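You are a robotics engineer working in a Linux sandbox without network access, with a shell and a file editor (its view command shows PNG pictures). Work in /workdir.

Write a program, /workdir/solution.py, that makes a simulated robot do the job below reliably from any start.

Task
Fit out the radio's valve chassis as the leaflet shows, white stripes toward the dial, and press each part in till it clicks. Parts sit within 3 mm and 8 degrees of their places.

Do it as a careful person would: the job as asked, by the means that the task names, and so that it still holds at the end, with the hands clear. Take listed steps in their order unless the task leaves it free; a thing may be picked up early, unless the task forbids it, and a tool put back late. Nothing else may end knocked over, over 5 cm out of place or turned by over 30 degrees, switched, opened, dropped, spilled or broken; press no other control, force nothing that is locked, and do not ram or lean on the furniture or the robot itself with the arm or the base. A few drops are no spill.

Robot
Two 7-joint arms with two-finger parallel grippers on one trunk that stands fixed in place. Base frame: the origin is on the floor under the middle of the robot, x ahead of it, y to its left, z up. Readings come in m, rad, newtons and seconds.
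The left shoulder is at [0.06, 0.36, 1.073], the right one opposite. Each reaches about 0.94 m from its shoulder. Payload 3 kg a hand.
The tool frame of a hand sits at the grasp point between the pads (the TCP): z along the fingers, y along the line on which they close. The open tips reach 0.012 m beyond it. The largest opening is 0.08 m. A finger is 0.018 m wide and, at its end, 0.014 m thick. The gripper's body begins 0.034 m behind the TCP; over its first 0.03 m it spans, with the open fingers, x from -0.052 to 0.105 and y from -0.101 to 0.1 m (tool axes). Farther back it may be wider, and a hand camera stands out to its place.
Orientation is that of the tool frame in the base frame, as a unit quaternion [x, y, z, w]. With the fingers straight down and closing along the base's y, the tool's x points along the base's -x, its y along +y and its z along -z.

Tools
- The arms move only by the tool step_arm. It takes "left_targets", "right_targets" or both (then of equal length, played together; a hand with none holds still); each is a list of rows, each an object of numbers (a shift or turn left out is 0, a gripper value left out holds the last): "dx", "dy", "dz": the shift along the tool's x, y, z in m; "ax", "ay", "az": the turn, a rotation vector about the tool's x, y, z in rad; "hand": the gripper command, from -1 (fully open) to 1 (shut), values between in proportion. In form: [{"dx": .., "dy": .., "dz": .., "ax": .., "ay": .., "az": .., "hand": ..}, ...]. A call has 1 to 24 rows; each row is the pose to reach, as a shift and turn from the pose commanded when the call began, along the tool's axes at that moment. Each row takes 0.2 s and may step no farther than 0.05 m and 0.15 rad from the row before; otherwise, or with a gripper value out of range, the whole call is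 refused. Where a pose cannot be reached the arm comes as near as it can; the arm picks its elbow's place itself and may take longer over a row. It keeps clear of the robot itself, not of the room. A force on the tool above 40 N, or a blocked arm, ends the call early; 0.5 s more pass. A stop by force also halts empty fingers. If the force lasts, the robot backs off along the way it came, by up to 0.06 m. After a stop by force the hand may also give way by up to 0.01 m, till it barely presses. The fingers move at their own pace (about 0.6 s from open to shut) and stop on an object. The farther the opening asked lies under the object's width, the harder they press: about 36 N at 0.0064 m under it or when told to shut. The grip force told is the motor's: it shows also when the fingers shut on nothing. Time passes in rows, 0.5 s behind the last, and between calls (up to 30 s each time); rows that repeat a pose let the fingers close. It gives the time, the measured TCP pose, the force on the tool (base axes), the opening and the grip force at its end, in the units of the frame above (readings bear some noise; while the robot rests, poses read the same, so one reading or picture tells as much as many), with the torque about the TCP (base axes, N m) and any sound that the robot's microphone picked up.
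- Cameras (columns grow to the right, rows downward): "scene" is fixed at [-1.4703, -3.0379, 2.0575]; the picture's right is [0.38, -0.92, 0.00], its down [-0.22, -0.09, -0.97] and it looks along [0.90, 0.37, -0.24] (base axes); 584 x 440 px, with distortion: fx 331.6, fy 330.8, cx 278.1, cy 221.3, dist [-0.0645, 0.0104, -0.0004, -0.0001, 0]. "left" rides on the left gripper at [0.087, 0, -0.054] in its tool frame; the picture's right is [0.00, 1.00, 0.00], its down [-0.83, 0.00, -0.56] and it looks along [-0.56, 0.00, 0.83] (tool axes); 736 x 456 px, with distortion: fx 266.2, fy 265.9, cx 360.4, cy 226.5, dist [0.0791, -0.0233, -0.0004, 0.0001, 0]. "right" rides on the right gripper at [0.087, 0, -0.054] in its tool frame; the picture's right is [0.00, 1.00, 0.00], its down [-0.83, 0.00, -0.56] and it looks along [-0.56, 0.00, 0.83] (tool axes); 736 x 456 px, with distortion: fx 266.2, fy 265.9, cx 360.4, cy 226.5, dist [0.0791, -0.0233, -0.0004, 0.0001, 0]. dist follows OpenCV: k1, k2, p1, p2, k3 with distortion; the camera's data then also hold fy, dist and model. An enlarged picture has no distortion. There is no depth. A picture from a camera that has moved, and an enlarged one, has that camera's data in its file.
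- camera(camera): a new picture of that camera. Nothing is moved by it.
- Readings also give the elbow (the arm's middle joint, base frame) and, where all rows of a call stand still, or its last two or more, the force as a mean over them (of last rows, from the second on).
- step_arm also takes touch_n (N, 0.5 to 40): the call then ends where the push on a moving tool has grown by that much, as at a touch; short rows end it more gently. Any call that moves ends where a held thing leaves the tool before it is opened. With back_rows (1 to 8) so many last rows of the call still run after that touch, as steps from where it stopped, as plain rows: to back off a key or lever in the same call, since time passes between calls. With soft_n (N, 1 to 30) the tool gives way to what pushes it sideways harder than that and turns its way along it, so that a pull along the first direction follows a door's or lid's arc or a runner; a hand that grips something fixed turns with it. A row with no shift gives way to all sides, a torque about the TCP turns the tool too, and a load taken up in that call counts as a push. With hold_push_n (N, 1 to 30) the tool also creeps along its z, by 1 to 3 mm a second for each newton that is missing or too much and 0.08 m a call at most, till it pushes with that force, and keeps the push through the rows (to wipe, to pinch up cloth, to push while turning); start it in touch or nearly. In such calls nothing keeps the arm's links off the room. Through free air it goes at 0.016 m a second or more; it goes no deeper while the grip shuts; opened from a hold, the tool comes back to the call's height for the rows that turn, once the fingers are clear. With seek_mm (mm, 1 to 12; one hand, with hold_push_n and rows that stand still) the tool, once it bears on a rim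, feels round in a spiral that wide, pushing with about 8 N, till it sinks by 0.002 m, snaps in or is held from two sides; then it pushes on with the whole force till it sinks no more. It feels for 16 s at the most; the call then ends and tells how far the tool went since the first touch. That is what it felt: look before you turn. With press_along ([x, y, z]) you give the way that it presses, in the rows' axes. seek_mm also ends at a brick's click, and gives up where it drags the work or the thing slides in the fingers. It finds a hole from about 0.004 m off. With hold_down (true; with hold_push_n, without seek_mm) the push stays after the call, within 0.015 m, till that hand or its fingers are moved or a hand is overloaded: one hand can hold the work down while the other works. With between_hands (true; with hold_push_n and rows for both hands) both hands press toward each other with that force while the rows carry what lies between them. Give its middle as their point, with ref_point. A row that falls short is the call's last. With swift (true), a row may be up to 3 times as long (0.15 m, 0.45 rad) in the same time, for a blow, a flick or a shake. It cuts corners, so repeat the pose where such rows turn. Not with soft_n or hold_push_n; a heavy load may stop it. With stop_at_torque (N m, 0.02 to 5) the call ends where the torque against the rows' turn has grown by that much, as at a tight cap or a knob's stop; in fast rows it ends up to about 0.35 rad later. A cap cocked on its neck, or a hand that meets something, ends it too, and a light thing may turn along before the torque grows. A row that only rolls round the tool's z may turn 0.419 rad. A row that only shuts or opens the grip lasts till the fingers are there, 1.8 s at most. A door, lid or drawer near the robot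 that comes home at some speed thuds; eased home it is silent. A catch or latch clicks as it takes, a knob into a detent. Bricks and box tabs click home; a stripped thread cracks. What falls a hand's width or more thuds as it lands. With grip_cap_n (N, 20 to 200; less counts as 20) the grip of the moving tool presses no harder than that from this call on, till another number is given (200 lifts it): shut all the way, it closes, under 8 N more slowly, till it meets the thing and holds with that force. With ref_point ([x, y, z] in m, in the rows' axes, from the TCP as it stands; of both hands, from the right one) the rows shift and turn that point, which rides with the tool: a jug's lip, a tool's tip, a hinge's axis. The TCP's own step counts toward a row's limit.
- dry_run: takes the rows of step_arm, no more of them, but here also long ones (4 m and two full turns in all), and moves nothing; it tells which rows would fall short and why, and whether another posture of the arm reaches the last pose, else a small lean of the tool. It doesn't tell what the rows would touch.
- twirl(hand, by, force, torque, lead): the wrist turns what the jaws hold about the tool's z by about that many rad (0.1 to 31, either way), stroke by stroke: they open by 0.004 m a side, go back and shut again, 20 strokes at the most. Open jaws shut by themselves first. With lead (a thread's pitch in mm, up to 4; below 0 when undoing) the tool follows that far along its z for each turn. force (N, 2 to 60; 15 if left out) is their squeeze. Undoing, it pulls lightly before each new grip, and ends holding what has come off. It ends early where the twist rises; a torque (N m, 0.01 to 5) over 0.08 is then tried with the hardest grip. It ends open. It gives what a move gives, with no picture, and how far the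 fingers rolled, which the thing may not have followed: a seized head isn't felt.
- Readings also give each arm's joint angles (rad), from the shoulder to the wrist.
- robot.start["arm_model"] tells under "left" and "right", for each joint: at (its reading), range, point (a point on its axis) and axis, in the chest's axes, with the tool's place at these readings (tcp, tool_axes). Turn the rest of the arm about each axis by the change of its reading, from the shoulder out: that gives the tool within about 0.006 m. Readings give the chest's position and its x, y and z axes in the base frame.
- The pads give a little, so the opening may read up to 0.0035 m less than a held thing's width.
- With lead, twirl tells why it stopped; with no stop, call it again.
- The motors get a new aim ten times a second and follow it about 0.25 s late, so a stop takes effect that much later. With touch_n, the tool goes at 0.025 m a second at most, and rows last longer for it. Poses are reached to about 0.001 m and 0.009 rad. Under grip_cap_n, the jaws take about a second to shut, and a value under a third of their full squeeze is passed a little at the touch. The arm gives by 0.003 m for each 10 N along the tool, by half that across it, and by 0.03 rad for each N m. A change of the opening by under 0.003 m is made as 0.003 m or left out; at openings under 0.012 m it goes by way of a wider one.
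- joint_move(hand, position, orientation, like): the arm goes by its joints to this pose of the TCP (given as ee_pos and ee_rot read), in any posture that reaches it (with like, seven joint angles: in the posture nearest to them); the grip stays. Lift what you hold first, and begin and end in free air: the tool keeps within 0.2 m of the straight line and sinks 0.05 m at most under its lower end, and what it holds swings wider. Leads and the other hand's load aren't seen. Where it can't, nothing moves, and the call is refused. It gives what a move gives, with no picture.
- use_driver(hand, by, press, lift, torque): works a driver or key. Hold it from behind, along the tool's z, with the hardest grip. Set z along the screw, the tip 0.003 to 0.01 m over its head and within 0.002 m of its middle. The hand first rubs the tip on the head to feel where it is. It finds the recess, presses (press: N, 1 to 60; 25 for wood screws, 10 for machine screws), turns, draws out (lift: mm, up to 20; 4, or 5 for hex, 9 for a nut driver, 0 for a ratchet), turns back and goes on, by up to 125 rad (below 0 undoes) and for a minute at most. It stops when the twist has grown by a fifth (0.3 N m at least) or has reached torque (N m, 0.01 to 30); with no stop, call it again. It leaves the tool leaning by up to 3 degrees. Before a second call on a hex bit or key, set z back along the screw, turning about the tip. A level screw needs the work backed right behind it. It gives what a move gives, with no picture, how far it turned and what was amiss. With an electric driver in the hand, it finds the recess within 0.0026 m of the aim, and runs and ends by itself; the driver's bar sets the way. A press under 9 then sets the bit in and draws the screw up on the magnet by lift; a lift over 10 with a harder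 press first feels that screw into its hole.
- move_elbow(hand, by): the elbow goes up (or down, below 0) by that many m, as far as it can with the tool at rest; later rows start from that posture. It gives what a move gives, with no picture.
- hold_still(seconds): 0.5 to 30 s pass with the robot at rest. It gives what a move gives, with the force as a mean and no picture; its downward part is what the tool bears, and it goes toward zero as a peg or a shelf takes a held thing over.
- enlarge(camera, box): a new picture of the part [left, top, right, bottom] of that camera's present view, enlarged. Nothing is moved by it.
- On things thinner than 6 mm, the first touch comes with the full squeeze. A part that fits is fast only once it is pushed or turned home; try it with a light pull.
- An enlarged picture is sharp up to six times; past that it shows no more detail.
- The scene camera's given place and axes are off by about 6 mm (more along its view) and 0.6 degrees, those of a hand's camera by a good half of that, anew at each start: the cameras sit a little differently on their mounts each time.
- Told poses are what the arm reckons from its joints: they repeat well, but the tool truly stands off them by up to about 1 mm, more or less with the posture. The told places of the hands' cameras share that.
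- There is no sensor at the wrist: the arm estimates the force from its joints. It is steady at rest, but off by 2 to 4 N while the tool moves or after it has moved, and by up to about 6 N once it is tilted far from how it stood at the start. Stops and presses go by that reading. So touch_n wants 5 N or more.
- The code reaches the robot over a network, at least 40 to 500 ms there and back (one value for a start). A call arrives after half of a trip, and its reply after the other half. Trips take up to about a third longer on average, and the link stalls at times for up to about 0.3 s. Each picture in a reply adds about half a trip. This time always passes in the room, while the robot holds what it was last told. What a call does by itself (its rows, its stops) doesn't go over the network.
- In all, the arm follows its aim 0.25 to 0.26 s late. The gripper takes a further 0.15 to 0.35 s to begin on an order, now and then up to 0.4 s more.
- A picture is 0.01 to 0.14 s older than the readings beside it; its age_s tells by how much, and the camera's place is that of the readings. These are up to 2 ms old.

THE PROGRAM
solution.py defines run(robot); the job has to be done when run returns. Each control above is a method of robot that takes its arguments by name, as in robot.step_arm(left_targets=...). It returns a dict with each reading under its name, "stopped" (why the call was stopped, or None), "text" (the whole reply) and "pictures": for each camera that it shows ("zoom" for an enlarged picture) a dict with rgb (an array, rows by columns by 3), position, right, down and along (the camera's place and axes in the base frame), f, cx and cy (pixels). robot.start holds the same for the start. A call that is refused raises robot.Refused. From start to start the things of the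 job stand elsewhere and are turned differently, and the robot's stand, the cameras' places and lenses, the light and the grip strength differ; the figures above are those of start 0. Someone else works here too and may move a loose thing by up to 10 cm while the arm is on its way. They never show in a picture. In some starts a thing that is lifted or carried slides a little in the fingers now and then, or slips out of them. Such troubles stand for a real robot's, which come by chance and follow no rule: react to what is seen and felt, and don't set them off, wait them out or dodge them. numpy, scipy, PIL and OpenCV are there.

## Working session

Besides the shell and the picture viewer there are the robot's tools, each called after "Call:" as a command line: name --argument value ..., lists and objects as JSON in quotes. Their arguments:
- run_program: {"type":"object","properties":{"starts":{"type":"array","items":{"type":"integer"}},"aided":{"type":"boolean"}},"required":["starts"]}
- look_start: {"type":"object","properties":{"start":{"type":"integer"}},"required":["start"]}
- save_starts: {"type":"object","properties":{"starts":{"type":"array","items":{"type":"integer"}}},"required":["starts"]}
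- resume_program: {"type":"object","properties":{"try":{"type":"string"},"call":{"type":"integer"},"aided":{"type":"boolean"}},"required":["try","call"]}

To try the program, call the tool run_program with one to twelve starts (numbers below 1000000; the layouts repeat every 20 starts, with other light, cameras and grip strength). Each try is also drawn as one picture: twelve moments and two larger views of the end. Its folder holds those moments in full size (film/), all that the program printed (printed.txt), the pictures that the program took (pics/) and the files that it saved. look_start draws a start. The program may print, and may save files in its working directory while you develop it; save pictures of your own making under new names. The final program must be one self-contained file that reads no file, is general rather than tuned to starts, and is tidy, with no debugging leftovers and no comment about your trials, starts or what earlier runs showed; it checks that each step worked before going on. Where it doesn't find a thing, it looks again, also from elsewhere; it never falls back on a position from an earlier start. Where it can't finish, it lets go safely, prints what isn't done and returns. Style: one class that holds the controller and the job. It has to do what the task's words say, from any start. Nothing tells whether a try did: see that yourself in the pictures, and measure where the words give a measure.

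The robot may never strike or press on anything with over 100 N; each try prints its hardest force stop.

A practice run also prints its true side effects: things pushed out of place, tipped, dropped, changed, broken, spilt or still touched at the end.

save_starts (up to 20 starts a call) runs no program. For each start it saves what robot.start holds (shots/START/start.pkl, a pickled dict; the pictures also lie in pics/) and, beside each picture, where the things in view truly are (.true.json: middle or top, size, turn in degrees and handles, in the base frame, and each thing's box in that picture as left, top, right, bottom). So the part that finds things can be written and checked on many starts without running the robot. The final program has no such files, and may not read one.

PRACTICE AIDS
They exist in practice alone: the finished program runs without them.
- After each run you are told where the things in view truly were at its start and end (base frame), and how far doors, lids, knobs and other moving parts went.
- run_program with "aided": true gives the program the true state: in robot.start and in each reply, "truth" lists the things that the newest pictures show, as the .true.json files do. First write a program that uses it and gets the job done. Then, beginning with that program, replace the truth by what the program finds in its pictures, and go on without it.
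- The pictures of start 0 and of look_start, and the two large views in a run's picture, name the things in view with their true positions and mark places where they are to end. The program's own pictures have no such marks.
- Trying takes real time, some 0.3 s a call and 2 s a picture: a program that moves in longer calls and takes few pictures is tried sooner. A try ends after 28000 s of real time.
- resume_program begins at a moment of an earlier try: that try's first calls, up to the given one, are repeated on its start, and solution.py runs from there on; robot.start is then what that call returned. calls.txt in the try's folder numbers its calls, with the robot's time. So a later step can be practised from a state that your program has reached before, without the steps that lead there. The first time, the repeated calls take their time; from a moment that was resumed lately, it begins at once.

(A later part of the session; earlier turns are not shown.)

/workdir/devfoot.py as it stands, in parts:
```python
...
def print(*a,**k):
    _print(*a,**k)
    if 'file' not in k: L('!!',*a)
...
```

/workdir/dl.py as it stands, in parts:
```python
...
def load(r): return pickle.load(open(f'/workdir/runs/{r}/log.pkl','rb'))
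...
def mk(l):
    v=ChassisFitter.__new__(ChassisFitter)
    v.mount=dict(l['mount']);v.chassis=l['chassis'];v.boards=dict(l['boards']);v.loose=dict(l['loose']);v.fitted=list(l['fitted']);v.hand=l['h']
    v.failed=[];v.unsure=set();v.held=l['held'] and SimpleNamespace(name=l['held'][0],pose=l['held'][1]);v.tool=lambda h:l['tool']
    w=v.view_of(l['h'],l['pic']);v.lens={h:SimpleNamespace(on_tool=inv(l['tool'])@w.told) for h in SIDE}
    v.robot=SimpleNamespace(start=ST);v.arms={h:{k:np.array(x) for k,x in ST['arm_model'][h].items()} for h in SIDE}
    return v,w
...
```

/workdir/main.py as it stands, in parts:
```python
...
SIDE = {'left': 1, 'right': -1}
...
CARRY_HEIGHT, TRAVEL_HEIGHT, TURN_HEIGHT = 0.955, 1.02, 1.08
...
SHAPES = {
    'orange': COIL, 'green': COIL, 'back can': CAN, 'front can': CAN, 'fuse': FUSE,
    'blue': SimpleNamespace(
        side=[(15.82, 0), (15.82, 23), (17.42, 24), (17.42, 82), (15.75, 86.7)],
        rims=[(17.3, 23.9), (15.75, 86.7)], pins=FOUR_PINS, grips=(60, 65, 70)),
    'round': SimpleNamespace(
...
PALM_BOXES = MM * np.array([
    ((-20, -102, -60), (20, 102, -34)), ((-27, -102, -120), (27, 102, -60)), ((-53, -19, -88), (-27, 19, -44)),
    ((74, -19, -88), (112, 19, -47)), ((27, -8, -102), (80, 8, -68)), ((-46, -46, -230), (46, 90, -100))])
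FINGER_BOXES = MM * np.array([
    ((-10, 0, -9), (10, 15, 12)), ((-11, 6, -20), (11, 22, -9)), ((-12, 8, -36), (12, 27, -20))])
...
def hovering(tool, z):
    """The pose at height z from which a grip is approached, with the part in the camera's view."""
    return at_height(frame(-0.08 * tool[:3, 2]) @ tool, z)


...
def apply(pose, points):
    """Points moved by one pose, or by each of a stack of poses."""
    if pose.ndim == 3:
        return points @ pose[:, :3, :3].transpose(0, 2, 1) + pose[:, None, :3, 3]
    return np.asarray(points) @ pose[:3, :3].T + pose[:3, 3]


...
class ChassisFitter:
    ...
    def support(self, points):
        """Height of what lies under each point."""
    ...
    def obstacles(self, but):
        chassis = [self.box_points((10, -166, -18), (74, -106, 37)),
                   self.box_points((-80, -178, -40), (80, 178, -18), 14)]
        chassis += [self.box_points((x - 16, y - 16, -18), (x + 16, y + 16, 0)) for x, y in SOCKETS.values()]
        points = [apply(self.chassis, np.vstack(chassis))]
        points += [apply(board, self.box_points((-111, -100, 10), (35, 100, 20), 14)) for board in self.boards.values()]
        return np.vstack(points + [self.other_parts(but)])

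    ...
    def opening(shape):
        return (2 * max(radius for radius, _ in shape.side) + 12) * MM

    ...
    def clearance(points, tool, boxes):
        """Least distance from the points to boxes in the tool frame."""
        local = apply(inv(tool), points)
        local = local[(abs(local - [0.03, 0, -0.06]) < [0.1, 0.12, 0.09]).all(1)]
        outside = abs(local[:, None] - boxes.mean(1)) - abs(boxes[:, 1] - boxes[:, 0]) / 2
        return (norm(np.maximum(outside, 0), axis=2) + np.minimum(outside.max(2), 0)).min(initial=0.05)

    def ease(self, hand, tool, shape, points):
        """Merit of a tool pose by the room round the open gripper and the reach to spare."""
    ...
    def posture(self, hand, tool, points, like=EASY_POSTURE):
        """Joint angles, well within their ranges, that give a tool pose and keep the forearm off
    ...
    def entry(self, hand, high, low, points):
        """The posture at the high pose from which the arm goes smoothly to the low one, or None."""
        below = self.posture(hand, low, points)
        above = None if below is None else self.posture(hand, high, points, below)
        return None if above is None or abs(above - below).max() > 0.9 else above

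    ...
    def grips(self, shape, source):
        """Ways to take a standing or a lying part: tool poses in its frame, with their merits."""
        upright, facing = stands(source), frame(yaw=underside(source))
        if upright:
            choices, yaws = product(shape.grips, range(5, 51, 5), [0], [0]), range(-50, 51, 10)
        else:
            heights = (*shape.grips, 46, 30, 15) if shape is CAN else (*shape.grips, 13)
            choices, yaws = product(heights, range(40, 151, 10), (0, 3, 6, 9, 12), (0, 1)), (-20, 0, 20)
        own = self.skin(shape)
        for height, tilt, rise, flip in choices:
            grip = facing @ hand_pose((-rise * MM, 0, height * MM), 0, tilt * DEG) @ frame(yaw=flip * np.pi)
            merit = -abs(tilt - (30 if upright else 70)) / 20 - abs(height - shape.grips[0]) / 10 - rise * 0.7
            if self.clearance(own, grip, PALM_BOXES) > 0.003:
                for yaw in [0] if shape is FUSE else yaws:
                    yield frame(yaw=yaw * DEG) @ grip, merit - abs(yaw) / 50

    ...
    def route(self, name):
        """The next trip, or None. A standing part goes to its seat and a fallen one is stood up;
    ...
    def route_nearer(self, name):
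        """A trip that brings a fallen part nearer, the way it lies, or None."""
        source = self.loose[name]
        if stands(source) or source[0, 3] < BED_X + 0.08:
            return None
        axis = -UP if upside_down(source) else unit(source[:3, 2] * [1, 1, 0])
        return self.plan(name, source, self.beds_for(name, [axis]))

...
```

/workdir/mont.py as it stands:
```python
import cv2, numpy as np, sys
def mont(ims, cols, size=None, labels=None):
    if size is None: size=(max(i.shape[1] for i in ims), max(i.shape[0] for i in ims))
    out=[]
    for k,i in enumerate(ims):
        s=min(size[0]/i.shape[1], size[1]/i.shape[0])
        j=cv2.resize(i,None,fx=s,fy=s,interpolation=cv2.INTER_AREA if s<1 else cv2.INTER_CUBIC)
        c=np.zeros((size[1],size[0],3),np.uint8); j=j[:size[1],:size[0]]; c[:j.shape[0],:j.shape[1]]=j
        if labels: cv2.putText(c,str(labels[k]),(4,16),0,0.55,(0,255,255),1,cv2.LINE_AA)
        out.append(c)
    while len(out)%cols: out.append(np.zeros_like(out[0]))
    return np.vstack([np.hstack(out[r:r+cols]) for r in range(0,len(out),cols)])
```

```bash
cd /workdir && cat dl.py && cat > t28.py <<'E'
from dl import *
L=load('037_start1');l=L[-1];v,_=mk(l);v.failed=[];v.unsure=set()
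n='blue';sh=SHAPES[n];src=v.loose[n];print(src.round(3))
pts=v.obstacles(n)
import collections
ok=[]
for hand,(g,m) in product(SIDE,v.grips(sh,src)):
    e=v.ease(hand,src@g,sh,pts)
    if e is not None: ok.append((hand,g,e))
print(len(ok))
for hand,g,e in ok[:40]:
    T=src@g;print(hand,'h',round(g[2,3]*1000),'z',T[:3,2].round(2),'x',T[:3,0].round(2),e.round(1),v.entry(hand,hovering(T,TRAVEL_HEIGHT),T,pts) is not None)
print(v.route(n),v.route_nearer(n))
E
timeout 300 python t28.py
```

```text
import pickle,glob,numpy as np,cv2,sys,time,collections
from mont import mont
import main
from main import *
np.set_printoptions(precision=1,suppress=True,linewidth=200)
KEY={'gold':'gold radio','red':'red radio','grey':'grey radio','tall':'tall clear','round':'round clear','green':'green coil','orange':'orange coil','blue':'blue capacitor','fuse':'white fuse','back can':'screening can','front can':'screening can'}
def load(r): return pickle.load(open(f'/workdir/runs/{r}/log.pkl','rb'))
def bgr(l,gam=.7): return np.ascontiguousarray((255*(l['pic']['rgb'][::-1,::-1,::-1]/255)**gam).astype(np.uint8))
def tr(l,name): return [t for t in l['truth'] or [] if KEY.get(name,name) in t['name'] and t['centre'][2]>.7]
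ST=pickle.load(open('/workdir/shots/0/start.pkl','rb'))
def mk(l):
    v=ChassisFitter.__new__(ChassisFitter)
    v.mount=dict(l['mount']);v.chassis=l['chassis'];v.boards=dict(l['boards']);v.loose=dict(l['loose']);v.fitted=list(l['fitted']);v.hand=l['h']
    v.failed=[];v.unsure=set();v.held=l['held'] and SimpleNamespace(name=l['held'][0],pose=l['held'][1]);v.tool=lambda h:l['tool']
    w=v.view_of(l['h'],l['pic']);v.lens={h:SimpleNamespace(on_tool=inv(l['tool'])@w.told) for h in SIDE}
    v.robot=SimpleNamespace(start=ST);v.arms={h:{k:np.array(x) for k,x in ST['arm_model'][h].items()} for h in SIDE}
    return v,w
def d6(A,B): return offset(B,A)/[MM,MM,MM,DEG,DEG,DEG]
def dots(v,w,P,im=None,k=1,col=(0,255,0),gam=.7):
    if im is None: im=cv2.resize((255*(w.rgb[...,::-1]/255)**gam).astype(np.uint8),None,fx=k,fy=k,interpolation=cv2.INTER_CUBIC)
    for a in (v.project(w,P)+.5)*k-.5: cv2.circle(im,tuple(int(np.clip(x,-1e4,1e4)*8) for x in a),9,col,-1,cv2.LINE_AA,3)
    return im
def flip(im): return np.ascontiguousarray(im[::-1,::-1])
def draw(v,w,shape,T,feat=1,grip=None,k=2,pad=30):
    P=apply(T,v.edges(w,shape,T,feat,grip)[0]*MM);im=dots(v,w,P,k=k);uv=v.project(w,P)
    lo=np.clip(uv.min(0)*k-pad,0,np.array(im.shape[1::-1])-50).astype(int);hi=np.maximum(uv.max(0)*k+pad,lo+50).astype(int)
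    return flip(im[lo[1]:hi[1],lo[0]:hi[0]])
[[-0.2  0.2  1.   0.9]
 [ 0.   1.  -0.2 -0.1]
 [-1.   0.  -0.2  0.8]
 [ 0.   0.   0.   1. ]]
0
None None
```

```bash
cd /workdir && cat >> t28.py <<'E'
rows=[]
for g,m in v.grips(sh,src):
    tool=src@g;axis=tool[:3,2];wrist=tool[:3,3]-.207*axis;span=wrist-[.06,-.36,1.073]
    reach=.719-np.hypot(span@axis,norm(np.cross(span,axis))-.088)
    finger=FINGER_BOXES+[0,v.opening(sh)/2,0];boxes=np.vstack([PALM_BOXES,finger,finger*[1,-1,1]])
    corners=apply(tool,np.vstack([boxes[:,ends,range(3)] for ends in product((0,1),repeat=3)]))
    rows.append((reach*1000,v.clearance(pts,tool,boxes)*1000,(corners[:,2]-v.support(corners)).min()*1000,g[2,3]*1000,*axis*10,tool[2,0]*10))
rows=np.array(rows);print(len(rows));r=rows[(rows[:,1]>0)&(rows[:,2]>0)];print(r[np.argsort(-r[:,0])][:10]);print(rows[np.argsort(-rows[:,0])][:12])
E
timeout 300 python t28.py
```

```text
[[-0.2  0.2  1.   0.9]
 [ 0.   1.  -0.2 -0.1]
 [-1.   0.  -0.2  0.8]
 [ 0.   0.   0.   1. ]]
0
None None
1098
[[ 20.3   4.9   0.2  13.    4.1   2.3  -8.8   3.3]
 [ 20.3   4.9   0.2  13.    4.1   2.3  -8.8  -3.3]
 [  1.   12.    1.2  13.    2.5   2.8  -9.3  -1.7]
 [  1.   12.    1.2  13.    2.5   2.8  -9.3   1.7]
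 [-22.7  38.6   4.9  60.    4.1   2.3  -8.8   3.3]
 [-22.7   4.7   4.9  60.    4.1   2.3  -8.8  -3.3]
 [-23.3   3.2   2.1  60.    4.1   2.3  -8.8  -3.3]
 [-23.3  37.1   2.1  60.    4.1   2.3  -8.8   3.3]
 [-24.4  18.2   2.7  13.    0.8   3.3  -9.4   0.1]
 [-24.4  18.2   2.7  13.    0.8   3.3  -9.4  -0.1]]
[[ 39.3 -11.4 -11.2  13.    8.    0.4  -6.    7.3]
 [ 39.3 -11.4 -25.1  13.    8.    0.4  -6.   -7.3]
 [ 38.6  -8.3 -14.3  13.    6.9   1.1  -7.1  -6.1]
 [ 38.6  -5.8  -1.1  13.    6.9   1.1  -7.1   6.1]
 [ 38.3 -11.5 -14.   13.    8.    0.4  -6.    7.3]
 [ 38.3 -11.5 -27.9  13.    8.    0.4  -6.   -7.3]
 [ 37.7  -8.3 -13.9  13.    6.9   1.1  -7.1  -6.1]
 [ 37.7  -7.9  -3.9  13.    6.9   1.1  -7.1   6.1]
 [ 37.3 -11.5 -30.6  13.    8.    0.4  -6.   -7.3]
 [ 37.3 -11.5 -16.8  13.    8.    0.4  -6.    7.3]
 [ 36.8  -8.9  -6.6  13.    6.9   1.1  -7.1   6.1]
 [ 36.8  -8.9 -16.6  13.    6.9   1.1  -7.1  -6.1]]
```

```bash
cd /workdir && sed -i 's/(0, 3, 6, 9, 12), (0, 1)), (-20, 0, 20)/(0, 3, 6, 9, 12), (0, 1)), range(-20, 21, 10)/' main.py && diff main.py main_v6.py; cat > t29.py <<'E'
from dl import *
L=load('037_start1');l=L[-1];v,_=mk(l)
n='blue';sh=SHAPES[n];src=v.loose[n];pts=v.obstacles(n)
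for hand,(g,m) in product(SIDE,v.grips(sh,src)):
    e=v.ease(hand,src@g,sh,pts)
    if e is not None: T=src@g;print(hand,'h',round(g[2,3]*1000),'z',T[:3,2]*10,'x',T[:3,0]*10,e.round(1),v.entry(hand,hovering(T,TRAVEL_HEIGHT),T,pts) is not None,v.posture(hand,T,pts) is not None)
t=time.time();r=v.route(n);print(r and (r.kind,r.hand),time.time()-t);r=v.route_nearer(n);print(r and (r.kind,r.hand),time.time()-t)
E
timeout 500 python t29.py
```

```text
970c970
<             choices, yaws = product(heights, range(40, 151, 10), (0, 3, 6, 9, 12), (0, 1)), range(-20, 21, 10)
---
>             choices, yaws = product(heights, range(40, 151, 10), (0, 3, 6, 9, 12), (0, 1)), (-20, 0, 20)
None 2.483205795288086
None 2.7349464893341064
```

```bash
cd /workdir && cp main_v6.py main.py && cp main.py solution.py && python -m py_compile solution.py && md5sum solution.py
```

```text
9af237c5cdbd939680915b456184958b  solution.py
```

Call:
run_program --starts '[70,71,72,73,74,75,76,77,78,79]'

```text
start 70: the program ran to its end; ended at 630 s after 363 calls; force stops 0; side effects: none; picture: runs/038_start70/film.png
truly, at the start (base frame, m): valve chassis middle [0.791, 0.121, 0.79], turned -92.0 degrees; gold radio valve middle [0.631, 0.372, 0.805], turned -110.0 degrees; red radio valve middle [0.619, 0.503, 0.8], turned -65.0 degrees; grey radio valve middle [0.625, 0.438, 0.808], turned -75.0 degrees; tall clear radio valve middle [0.692, 0.51, 0.818], turned -55.0 degrees; round clear radio valve middle [0.698, 0.444, 0.806], turned -100.0 degrees; green coil middle [0.668, -0.273, 0.797], turned -67.0 degrees; orange coil middle [0.673, -0.141, 0.797], turned -112.0 degrees; blue capacitor middle [0.746, -0.144, 0.806], turned -77.0 degrees; white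 fuse plug middle [0.67, -0.207, 0.78], turned -92.0 degrees; screening can middle [0.819, -0.173, 0.798], turned -92.0 degrees; screening can middle [0.816, -0.253, 0.798], turned -92.0 degrees; valve board middle [0.698, 0.444, 0.756], turned -85.0 degrees; coil board middle [0.743, -0.21, 0.756], turned -92.0 degrees
truly, at the end (base frame, m): valve chassis middle [0.791, 0.121, 0.79], turned -92.0 degrees; gold radio valve middle [0.757, 0.19, 0.837], turned -92.0 degrees; red radio valve middle [0.755, 0.122, 0.832], turned -92.0 degrees; grey radio valve middle [0.753, 0.054, 0.84], turned -91.0 degrees; tall clear radio valve middle [0.841, 0.188, 0.85], turned -93.0 degrees; round clear radio valve middle [0.839, 0.12, 0.838], turned -92.0 degrees; orange coil middle [0.843, 0.256, 0.829], turned -92.0 degrees; blue capacitor middle [0.837, 0.052, 0.838], turned -91.0 degrees; white fuse plug middle [0.751, -0.013, 0.813], turned -92.0 degrees; screening can middle [0.843, 0.256, 0.831], turned -91.0 degrees; screening can middle [0.759, 0.258, 0.831], turned -92.0 degrees; valve board middle [0.698, 0.444, 0.756], turned -85.0 degrees
back can: it is not where it was expected
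All parts are fitted.

start 71: the program ran to its end; ended at 637 s after 369 calls; force stops 0; side effects: none; picture: runs/038_start71/film.png
truly, at the start (base frame, m): valve chassis middle [0.782, 0.129, 0.79], turned -86.0 degrees; gold radio valve middle [0.72, 0.38, 0.805], turned -103.0 degrees; red radio valve middle [0.693, 0.509, 0.8], turned -58.0 degrees; grey radio valve middle [0.706, 0.444, 0.808], turned -68.0 degrees; tall clear radio valve middle [0.765, 0.524, 0.818], turned -48.0 degrees; round clear radio valve middle [0.778, 0.459, 0.806], turned -93.0 degrees; green coil middle [0.687, -0.285, 0.797], turned -61.0 degrees; orange coil middle [0.678, -0.153, 0.797], turned -106.0 degrees; blue capacitor middle [0.751, -0.148, 0.806], turned -71.0 degrees; white fuse plug middle [0.683, -0.219, 0.78], turned -86.0 degrees; screening can middle [0.826, -0.168, 0.798], turned -86.0 degrees; screening can middle [0.832, -0.248, 0.798], turned -86.0 degrees; coil board middle [0.755, -0.214, 0.756], turned -86.0 degrees; valve board middle [0.778, 0.459, 0.756], turned -78.0 degrees
truly, at the end (base frame, m): valve chassis middle [0.782, 0.129, 0.79], turned -86.0 degrees; gold radio valve middle [0.741, 0.194, 0.837], turned -86.0 degrees; red radio valve middle [0.746, 0.126, 0.832], turned -85.0 degrees; grey radio valve middle [0.751, 0.058, 0.84], turned -86.0 degrees; tall clear radio valve middle [0.825, 0.2, 0.85], turned -86.0 degrees; round clear radio valve middle [0.83, 0.132, 0.838], turned -86.0 degrees; green coil middle [0.736, 0.262, 0.829], turned -86.0 degrees; orange coil middle [0.82, 0.268, 0.829], turned -86.0 degrees; blue capacitor middle [0.835, 0.064, 0.838], turned -86.0 degrees; white fuse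 plug middle [0.756, -0.009, 0.812], turned -86.0 degrees; screening can middle [0.82, 0.268, 0.831], turned -85.0 degrees; screening can middle [0.736, 0.262, 0.831], turned -85.0 degrees
truly, parts that move: book mailer front wall turns from 90 (shut) to 0 (open) degrees: 0 at the start, 0 to 0 on the way, 0 at the end
All parts are fitted.

start 72: the program ran to its end; ended at 1488 s after 533 calls; force stops 0; side effects: radio can on the floor; picture: runs/038_start72/film.png
truly, at the start (base frame, m): valve chassis middle [0.788, 0.129, 0.79], turned -84.0 degrees; gold radio valve middle [0.714, 0.373, 0.805], turned -115.0 degrees; red radio valve middle [0.714, 0.505, 0.8], turned -70.0 degrees; grey radio valve middle [0.714, 0.439, 0.808], turned -80.0 degrees; tall clear radio valve middle [0.787, 0.506, 0.818], turned -60.0 degrees; round clear radio valve middle [0.787, 0.44, 0.806], turned -105.0 degrees; green coil middle [0.689, -0.283, 0.797], turned -64.0 degrees; orange coil middle [0.686, -0.151, 0.797], turned -109.0 degrees; blue capacitor middle [0.759, -0.15, 0.806], turned -74.0 degrees; white fuse plug middle [0.687, -0.217, 0.78], turned -89.0 degrees; screening can middle [0.834, -0.174, 0.798], turned -89.0 degrees; screening can middle [0.835, -0.254, 0.798], turned -89.0 degrees; coil board middle [0.76, -0.216, 0.756], turned -89.0 degrees
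truly, at the end (base frame, m): valve chassis middle [0.788, 0.129, 0.79], turned -84.0 degrees; gold radio valve middle [0.745, 0.193, 0.837], turned -85.0 degrees; red radio valve middle [0.752, 0.125, 0.832], turned -85.0 degrees; grey radio valve middle [0.759, 0.057, 0.84], turned -85.0 degrees; tall clear radio valve middle [0.829, 0.201, 0.85], turned -84.0 degrees; round clear radio valve middle [0.836, 0.133, 0.838], turned -84.0 degrees; green coil middle [0.739, 0.26, 0.829], turned -84.0 degrees; orange coil middle [0.822, 0.269, 0.829], turned -84.0 degrees; blue capacitor middle [0.843, 0.065, 0.838], turned -85.0 degrees; white fuse plug middle [0.688, -0.218, 0.78], turned -89.0 degrees; screening can middle [0.22, -0.15, 0.026], turned 146.0 degrees; screening can middle [0.739, 0.26, 0.831], turned -85.0 degrees
back can: it slipped out of the fingers
back can: it slipped out of the fingers
back can: it is not found
back can: it is not found
Not fitted: back can, fuse

start 73: the program ran to its end; ended at 689 s after 388 calls; force stops 0; side effects: none; picture: runs/038_start73/film.png
truly, at the start (base frame, m): valve chassis middle [0.78, 0.132, 0.79], turned -88.0 degrees; gold radio valve middle [0.666, 0.38, 0.805], turned -115.0 degrees; red radio valve middle [0.665, 0.512, 0.8], turned -70.0 degrees; grey radio valve middle [0.665, 0.446, 0.808], turned -80.0 degrees; tall clear radio valve middle [0.738, 0.512, 0.818], turned -60.0 degrees; round clear radio valve middle [0.738, 0.446, 0.806], turned -105.0 degrees; green coil middle [0.675, -0.266, 0.797], turned -65.0 degrees; orange coil middle [0.675, -0.134, 0.797], turned -110.0 degrees; blue capacitor middle [0.748, -0.134, 0.806], turned -75.0 degrees; white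 fuse plug middle [0.675, -0.2, 0.78], turned -90.0 degrees; screening can middle [0.822, -0.16, 0.798], turned -90.0 degrees; screening can middle [0.822, -0.24, 0.798], turned -90.0 degrees; coil board middle [0.748, -0.2, 0.756], turned -90.0 degrees
truly, at the end (base frame, m): valve chassis middle [0.78, 0.132, 0.79], turned -88.0 degrees; gold radio valve middle [0.742, 0.199, 0.837], turned -88.0 degrees; red radio valve middle [0.744, 0.131, 0.832], turned -88.0 degrees; grey radio valve middle [0.746, 0.063, 0.84], turned -88.0 degrees; tall clear radio valve middle [0.826, 0.201, 0.85], turned -88.0 degrees; round clear radio valve middle [0.828, 0.133, 0.838], turned -88.0 degrees; orange coil middle [0.824, 0.269, 0.829], turned -89.0 degrees; blue capacitor middle [0.83, 0.065, 0.838], turned -89.0 degrees; white fuse plug middle [0.748, -0.005, 0.812], turned -88.0 degrees; screening can middle [0.824, 0.269, 0.831], turned -82.0 degrees; screening can middle [0.74, 0.267, 0.831], turned -88.0 degrees; valve board middle [0.738, 0.446, 0.756], turned -90.0 degrees
back can: it slipped out of the fingers
All parts are fitted.

start 74: the program ran to its end; ended at 854 s after 401 calls; force stops 0; side effects: none; picture: runs/038_start74/film.png
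truly, at the start (base frame, m): valve chassis middle [0.793, 0.116, 0.79], turned -88.0 degrees; gold radio valve middle [0.714, 0.383, 0.805], turned -105.0 degrees; red radio valve middle [0.692, 0.513, 0.8], turned -60.0 degrees; grey radio valve middle [0.703, 0.448, 0.808], turned -70.0 degrees; tall clear radio valve middle [0.764, 0.525, 0.818], turned -50.0 degrees; round clear radio valve middle [0.775, 0.46, 0.806], turned -95.0 degrees; green coil middle [0.696, -0.287, 0.797], turned -56.0 degrees; orange coil middle [0.676, -0.156, 0.797], turned -101.0 degrees; blue capacitor middle [0.748, -0.145, 0.806], turned -66.0 degrees; white fuse plug middle [0.686, -0.221, 0.78], turned -81.0 degrees; screening can middle [0.825, -0.159, 0.798], turned -81.0 degrees; screening can middle [0.837, -0.238, 0.798], turned -81.0 degrees; coil board middle [0.758, -0.21, 0.756], turned -81.0 degrees; valve board middle [0.775, 0.46, 0.756], turned -80.0 degrees
truly, at the end (base frame, m): valve chassis middle [0.793, 0.116, 0.79], turned -88.0 degrees; gold radio valve middle [0.754, 0.183, 0.837], turned -88.0 degrees; red radio valve middle [0.757, 0.115, 0.832], turned -88.0 degrees; grey radio valve middle [0.76, 0.047, 0.84], turned -88.0 degrees; tall clear radio valve middle [0.838, 0.186, 0.85], turned -89.0 degrees; round clear radio valve middle [0.841, 0.118, 0.838], turned -87.0 degrees; orange coil middle [0.836, 0.254, 0.829], turned -88.0 degrees; blue capacitor middle [0.844, 0.05, 0.838], turned -88.0 degrees; white fuse plug middle [0.762, -0.021, 0.812], turned -88.0 degrees; screening can middle [0.836, 0.254, 0.831], turned -83.0 degrees; screening can middle [0.752, 0.251, 0.831], turned -89.0 degrees
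back can: it slipped out of the fingers
All parts are fitted.

start 75: the program ran to its end; ended at 732 s after 392 calls; force stops 0; side effects: none; picture: runs/038_start75/film.png
truly, at the start (base frame, m): valve chassis middle [0.761, 0.132, 0.79], turned -87.0 degrees; gold radio valve middle [0.7, 0.386, 0.805], turned -102.0 degrees; red radio valve middle [0.671, 0.514, 0.8], turned -57.0 degrees; grey radio valve middle [0.685, 0.45, 0.808], turned -67.0 degrees; tall clear radio valve middle [0.742, 0.531, 0.818], turned -47.0 degrees; round clear radio valve middle [0.757, 0.466, 0.806], turned -92.0 degrees; green coil middle [0.687, -0.282, 0.797], turned -66.0 degrees; orange coil middle [0.69, -0.15, 0.797], turned -111.0 degrees; blue capacitor middle [0.763, -0.152, 0.806], turned -76.0 degrees; white fuse plug middle [0.689, -0.216, 0.78], turned -91.0 degrees; screening can middle [0.837, -0.18, 0.798], turned -91.0 degrees; screening can middle [0.835, -0.26, 0.798], turned -91.0 degrees; coil board middle [0.762, -0.218, 0.756], turned -91.0 degrees; valve board middle [0.757, 0.466, 0.756], turned -77.0 degrees
truly, at the end (base frame, m): valve chassis middle [0.761, 0.132, 0.79], turned -87.0 degrees; gold radio valve middle [0.721, 0.197, 0.837], turned -86.0 degrees; red radio valve middle [0.725, 0.13, 0.832], turned -87.0 degrees; grey radio valve middle [0.729, 0.062, 0.84], turned -87.0 degrees; tall clear radio valve middle [0.805, 0.202, 0.85], turned -87.0 degrees; round clear radio valve middle [0.809, 0.135, 0.838], turned -86.0 degrees; orange coil middle [0.801, 0.27, 0.829], turned -87.0 degrees; blue capacitor middle [0.813, 0.067, 0.838], turned -87.0 degrees; white fuse plug middle [0.733, -0.006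, 0.812], turned -87.0 degrees; screening can middle [0.801, 0.27, 0.831], turned -85.0 degrees; screening can middle [0.717, 0.265, 0.831], turned -86.0 degrees; valve board middle [0.757, 0.466, 0.756], turned -77.0 degrees
All parts are fitted.

start 76: the program ran to its end; ended at 666 s after 346 calls; force stops 0; side effects: none; picture: runs/038_start76/film.png
truly, at the start (base frame, m): valve chassis middle [0.778, 0.104, 0.79], turned -93.0 degrees; gold radio valve middle [0.65, 0.379, 0.805], turned -101.0 degrees; red radio valve middle [0.619, 0.507, 0.8], turned -56.0 degrees; grey radio valve middle [0.635, 0.443, 0.808], turned -66.0 degrees; tall clear radio valve middle [0.69, 0.524, 0.818], turned -46.0 degrees; round clear radio valve middle [0.706, 0.46, 0.806], turned -91.0 degrees; green coil middle [0.685, -0.271, 0.797], turned -70.0 degrees; orange coil middle [0.696, -0.139, 0.797], turned -115.0 degrees; blue capacitor middle [0.769, -0.145, 0.806], turned -80.0 degrees; white fuse plug middle [0.691, -0.205, 0.78], turned -95.0 degrees; screening can middle [0.841, -0.177, 0.798], turned -95.0 degrees; screening can middle [0.834, -0.257, 0.798], turned -95.0 degrees; coil board middle [0.764, -0.211, 0.756], turned -95.0 degrees; valve board middle [0.706, 0.46, 0.756], turned -76.0 degrees
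truly, at the end (base frame, m): valve chassis middle [0.778, 0.104, 0.79], turned -93.0 degrees; gold radio valve middle [0.746, 0.174, 0.837], turned -93.0 degrees; red radio valve middle [0.742, 0.107, 0.832], turned -93.0 degrees; grey radio valve middle [0.738, 0.039, 0.84], turned -93.0 degrees; tall clear radio valve middle [0.83, 0.169, 0.85], turned -94.0 degrees; round clear radio valve middle [0.826, 0.101, 0.838], turned -93.0 degrees; green coil middle [0.75, 0.242, 0.829], turned -94.0 degrees; orange coil middle [0.834, 0.237, 0.829], turned -93.0 degrees; blue capacitor middle [0.822, 0.034, 0.838], turned -93.0 degrees; white fuse plug middle [0.734, -0.029, 0.812], turned -93.0 degrees; screening can middle [0.834, 0.237, 0.831], turned -94.0 degrees; screening can middle [0.75, 0.242, 0.831], turned -95.0 degrees; valve board middle [0.706, 0.46, 0.756], turned -76.0 degrees
All parts are fitted.

start 77: the program ran to its end; ended at 698 s after 378 calls; force stops 0; side effects: none; picture: runs/038_start77/film.png
truly, at the start (base frame, m): valve chassis middle [0.765, 0.115, 0.79], turned -100.0 degrees; gold radio valve middle [0.68, 0.38, 0.805], turned -100.0 degrees; red radio valve middle [0.645, 0.507, 0.8], turned -55.0 degrees; grey radio valve middle [0.663, 0.444, 0.808], turned -65.0 degrees; tall clear radio valve middle [0.715, 0.527, 0.818], turned -45.0 degrees; round clear radio valve middle [0.733, 0.463, 0.806], turned -90.0 degrees; green coil middle [0.683, -0.27, 0.797], turned -67.0 degrees; orange coil middle [0.689, -0.138, 0.797], turned -112.0 degrees; blue capacitor middle [0.762, -0.141, 0.806], turned -77.0 degrees; white fuse plug middle [0.686, -0.204, 0.78], turned -92.0 degrees; screening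 can middle [0.834, -0.17, 0.798], turned -92.0 degrees; screening can middle [0.831, -0.25, 0.798], turned -92.0 degrees; coil board middle [0.759, -0.207, 0.756], turned -92.0 degrees; valve board middle [0.733, 0.463, 0.756], turned -75.0 degrees
truly, at the end (base frame, m): valve chassis middle [0.765, 0.115, 0.79], turned -100.0 degrees; gold radio valve middle [0.741, 0.188, 0.837], turned -100.0 degrees; red radio valve middle [0.729, 0.121, 0.832], turned -100.0 degrees; grey radio valve middle [0.718, 0.054, 0.84], turned -100.0 degrees; tall clear radio valve middle [0.824, 0.173, 0.85], turned -100.0 degrees; round clear radio valve middle [0.812, 0.106, 0.838], turned -99.0 degrees; green coil middle [0.753, 0.255, 0.829], turned -100.0 degrees; orange coil middle [0.835, 0.24, 0.829], turned -100.0 degrees; blue capacitor middle [0.801, 0.039, 0.838], turned -100.0 degrees; white fuse plug middle [0.706, -0.013, 0.813], turned -100.0 degrees; screening can middle [0.835, 0.24, 0.831], turned -100.0 degrees; screening can middle [0.753, 0.255, 0.831], turned -100.0 degrees; valve board middle [0.733, 0.463, 0.756], turned -75.0 degrees
All parts are fitted.

start 78: the program ran to its end; ended at 692 s after 346 calls; force stops 0; side effects: none; picture: runs/038_start78/film.png
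truly, at the start (base frame, m): valve chassis middle [0.8, 0.112, 0.79], turned -97.0 degrees; gold radio valve middle [0.719, 0.378, 0.805], turned -113.0 degrees; red radio valve middle [0.713, 0.51, 0.8], turned -68.0 degrees; grey radio valve middle [0.716, 0.444, 0.808], turned -78.0 degrees; tall clear radio valve middle [0.786, 0.513, 0.818], turned -58.0 degrees; round clear radio valve middle [0.789, 0.447, 0.806], turned -103.0 degrees; green coil middle [0.66, -0.264, 0.797], turned -67.0 degrees; orange coil middle [0.666, -0.132, 0.797], turned -112.0 degrees; blue capacitor middle [0.739, -0.135, 0.806], turned -77.0 degrees; white fuse plug middle [0.663, -0.198, 0.78], turned -92.0 degrees; screening can middle [0.812, -0.164, 0.798], turned -92.0 degrees; screening can middle [0.808, -0.244, 0.798], turned -92.0 degrees; coil board middle [0.736, -0.201, 0.756], turned -92.0 degrees
truly, at the end (base frame, m): valve chassis middle [0.8, 0.112, 0.79], turned -97.0 degrees; gold radio valve middle [0.773, 0.184, 0.837], turned -97.0 degrees; red radio valve middle [0.764, 0.117, 0.832], turned -97.0 degrees; grey radio valve middle [0.755, 0.05, 0.84], turned -97.0 degrees; tall clear radio valve middle [0.856, 0.174, 0.85], turned -97.0 degrees; round clear radio valve middle [0.848, 0.106, 0.838], turned -97.0 degrees; orange coil middle [0.865, 0.241, 0.829], turned -97.0 degrees; blue capacitor middle [0.839, 0.039, 0.838], turned -97.0 degrees; white fuse plug middle [0.747, -0.018, 0.812], turned -97.0 degrees; screening can middle [0.865, 0.241, 0.831], turned -97.0 degrees; screening can middle [0.782, 0.252, 0.831], turned -98.0 degrees
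All parts are fitted.

start 79: the program ran to its end; ended at 694 s after 375 calls; force stops 0; side effects: none; picture: runs/038_start79/film.png
truly, at the start (base frame, m): valve chassis middle [0.769, 0.121, 0.79], turned -89.0 degrees; gold radio valve middle [0.697, 0.373, 0.805], turned -105.0 degrees; red radio valve middle [0.673, 0.503, 0.8], turned -60.0 degrees; grey radio valve middle [0.685, 0.438, 0.808], turned -70.0 degrees; tall clear radio valve middle [0.745, 0.516, 0.818], turned -50.0 degrees; round clear radio valve middle [0.756, 0.451, 0.806], turned -95.0 degrees; green coil middle [0.68, -0.27, 0.797], turned -62.0 degrees; orange coil middle [0.674, -0.138, 0.797], turned -107.0 degrees; blue capacitor middle [0.747, -0.135, 0.806], turned -72.0 degrees; white fuse plug middle [0.677, -0.204, 0.78], turned -87.0 degrees; screening can middle [0.822, -0.158, 0.798], turned -87.0 degrees; screening can middle [0.826, -0.238, 0.798], turned -87.0 degrees; coil board middle [0.75, -0.201, 0.756], turned -87.0 degrees; valve board middle [0.756, 0.451, 0.756], turned -80.0 degrees
truly, at the end (base frame, m): valve chassis middle [0.769, 0.121, 0.79], turned -89.0 degrees; gold radio valve middle [0.732, 0.189, 0.837], turned -89.0 degrees; red radio valve middle [0.733, 0.121, 0.832], turned -89.0 degrees; grey radio valve middle [0.733, 0.053, 0.84], turned -90.0 degrees; tall clear radio valve middle [0.816, 0.19, 0.85], turned -91.0 degrees; round clear radio valve middle [0.817, 0.122, 0.838], turned -89.0 degrees; orange coil middle [0.815, 0.258, 0.829], turned -89.0 degrees; blue capacitor middle [0.818, 0.054, 0.838], turned -89.0 degrees; white fuse plug middle [0.734, -0.015, 0.812], turned -89.0 degrees; screening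 can middle [0.815, 0.258, 0.831], turned -88.0 degrees; screening can middle [0.731, 0.257, 0.831], turned -89.0 degrees; valve board middle [0.756, 0.451, 0.756], turned -80.0 degrees
back can: the hand did not get there (stopped in row 2 (right hand): the force on the tool changed by as much as was asked; the commanded pose now lies on the row's line, as far along as the tool got)
All parts are fitted.
```

```bash
cd /workdir; cat chk.py; head -5 runs/038_start72/calls.txt | cut -c1-300; wc -l runs/038_start7[234]/calls.txt; ls runs/038_start72/pics | head -100 | tr '\n' ' '
```

```text
# python chk.py out cols w h run:call,call ...   montage of a try's own pictures
import sys,cv2,glob,numpy as np
from mont import mont
ims=[];L=[]
for a in sys.argv[5:]:
    r,c=a.split(':');fs=sorted(glob.glob(f'runs/{r}/pics/*_zoom.png'))
    lo,hi=map(int,c.split('-'))
    for f in fs:
        n=int(f.split('/')[-1][:3])
        if lo<=n<=hi: ims.append((255*(cv2.imread(f)[::-1,::-1]/255)**.75).astype(np.uint8));L.append(f'{r[9:]}:{n}')
cv2.imwrite(sys.argv[1],mont(ims,int(sys.argv[2]),(int(sys.argv[3]),int(sys.argv[4])),L));print(len(ims))
1 1.7 s joint_move
2 2.9 s joint_move
3 4.5 s step_arm
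4 6.0 s step_arm
5 6.1 s enlarge
  531 runs/038_start72/calls.txt
  387 runs/038_start73/calls.txt
  401 runs/038_start74/calls.txt
 1319 total
000_left.json 000_left.png 000_right.json 000_right.png 000_scene.json 000_scene.png 006_zoom.json 006_zoom.png 008_zoom.json 008_zoom.png 011_zoom.json 011_zoom.png 013_zoom.json 013_zoom.png 016_zoom.json 016_zoom.png 023_zoom.json 023_zoom.png 025_zoom.json 025_zoom.png 028_zoom.json 028_zoom.png 030_zoom.json 030_zoom.png 034_zoom.json 034_zoom.png 037_zoom.json 037_zoom.png 042_zoom.json 042_zoom.png 054_zoom.json 054_zoom.png 062_zoom.json 062_zoom.png 070_zoom.json 070_zoom.png 075_zoom.json 075_zoom.png 086_zoom.json 086_zoom.png 093_zoom.json 093_zoom.png 100_zoom.json 100_zoom.png 104_zoom.json 104_zoom.png 112_zoom.json 112_zoom.png 119_zoom.json 119_zoom.png 127_zoom.json 127_zoom.png 130_zoom.json 130_zoom.png 141_zoom.json 141_zoom.png 147_zoom.json 147_zoom.png 154_zoom.json 154_zoom.png 158_zoom.json 158_zoom.png 169_zoom.json 169_zoom.png 172_zoom.json 172_zoom.png 174_zoom.json 174_zoom.png 176_zoom.json 176_zoom.png 179_zoom.json 179_zoom.png 181_zoom.json 181_zoom.png 183_zoom.json 183_zoom.png 185_zoom.json 185_zoom.png 190_zoom.json 190_zoom.png 193_zoom.json 193_zoom.png 203_zoom.json 203_zoom.png 206_zoom.json 206_zoom.png 208_zoom.json 208_zoom.png 210_zoom.json 210_zoom.png 213_zoom.json 213_zoom.png 216_zoom.json 216_zoom.png 218_zoom.json 218_zoom.png 220_zoom.json 220_zoom.png 223_zoom.json 223_zoom.png 
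```

View /workdir/runs/038_start72/film.png

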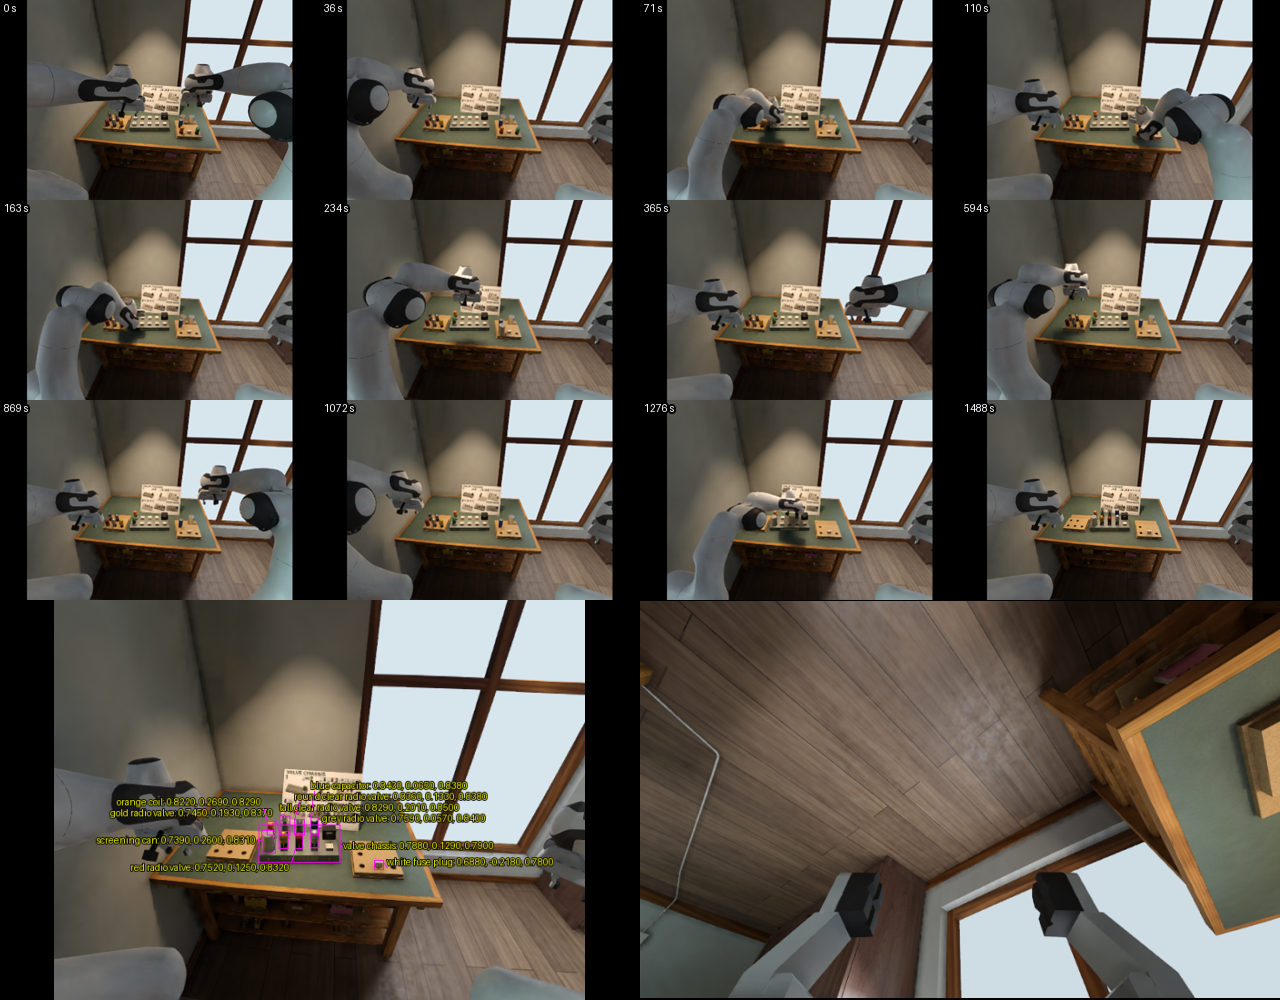

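```bash
cd /workdir && python chk.py /tmp/a.png 4 368 228 038_start72:100-195; sed -n 95,170p runs/038_start72/calls.txt | tr '\n' ';'; echo; for s in 70 73 74 79; do ls runs/038_start$s/pics | grep zoom.png | sed -n 19,36p | tr '\n' ' '; echo; done
```

```text
20
95 161.7 s step_arm;96 161.8 s enlarge;97 163.2 s step_arm;98 164.8 s step_arm;99 167.6 s joint_move;100 170.6 s joint_move;101 171.9 s step_arm;102 171.9 s enlarge;103 173.0 s step_arm;104 178.4 s step_arm;105 178.5 s enlarge;106 179.5 s step_arm;107 180.4 s step_arm;108 181.4 s step_arm;109 183.3 s step_arm;110 184.7 s step_arm;111 187.1 s step_arm;112 188.6 s step_arm;113 194.3 s step_arm;114 194.3 s enlarge;115 196.1 s step_arm;116 197.0 s step_arm;117 198.0 s step_arm;118 201.3 s step_arm;119 203.1 s step_arm;120 203.2 s enlarge;121 204.4 s step_arm;122 205.9 s step_arm;123 209.4 s joint_move;124 211.9 s joint_move;125 214.0 s step_arm;126 214.1 s enlarge;127 215.9 s step_arm;128 220.6 s step_arm;129 220.6 s enlarge;130 221.7 s step_arm;131 222.6 s step_arm;132 223.6 s step_arm;133 225.5 s step_arm;134 226.9 s step_arm;135 228.8 s step_arm;136 231.0 s step_arm;137 231.7 s step_arm;138 234.1 s joint_move;139 234.1 s enlarge;140 238.2 s joint_move;141 241.1 s joint_move;142 241.1 s enlarge;143 243.1 s joint_move;144 243.2 s enlarge;145 245.7 s joint_move;146 245.7 s enlarge;147 248.6 s joint_move;148 248.7 s enlarge;149 252.3 s joint_move;150 252.4 s enlarge;151 254.2 s joint_move;152 254.2 s enlarge;153 258.1 s joint_move;154 258.1 s enlarge;155 260.8 s joint_move;156 263.9 s joint_move;157 265.3 s step_arm;158 265.3 s enlarge;159 266.4 s step_arm;160 271.2 s step_arm;161 271.2 s enlarge;162 272.2 s step_arm;163 273.2 s step_arm;164 274.1 s step_arm;165 276.1 s step_arm;166 277.4 s step_arm;167 279.7 s step_arm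;168 281.9 s step_arm;169 283.5 s joint_move;170 283.5 s enlarge;
102_zoom.png 106_zoom.png 116_zoom.png 121_zoom.png 128_zoom.png 132_zoom.png 142_zoom.png 144_zoom.png 152_zoom.png 157_zoom.png 159_zoom.png 161_zoom.png 163_zoom.png 166_zoom.png 168_zoom.png 170_zoom.png 172_zoom.png 177_zoom.png 
098_zoom.png 102_zoom.png 115_zoom.png 119_zoom.png 121_zoom.png 123_zoom.png 126_zoom.png 128_zoom.png 130_zoom.png 132_zoom.png 136_zoom.png 139_zoom.png 150_zoom.png 156_zoom.png 163_zoom.png 167_zoom.png 177_zoom.png 179_zoom.png 
096_zoom.png 104_zoom.png 107_zoom.png 118_zoom.png 125_zoom.png 132_zoom.png 136_zoom.png 146_zoom.png 148_zoom.png 155_zoom.png 162_zoom.png 165_zoom.png 176_zoom.png 180_zoom.png 182_zoom.png 184_zoom.png 186_zoom.png 189_zoom.png 
103_zoom.png 113_zoom.png 116_zoom.png 118_zoom.png 121_zoom.png 123_zoom.png 126_zoom.png 128_zoom.png 130_zoom.png 133_zoom.png 137_zoom.png 147_zoom.png 153_zoom.png 160_zoom.png 163_zoom.png 173_zoom.png 176_zoom.png 183_zoom.png 
```

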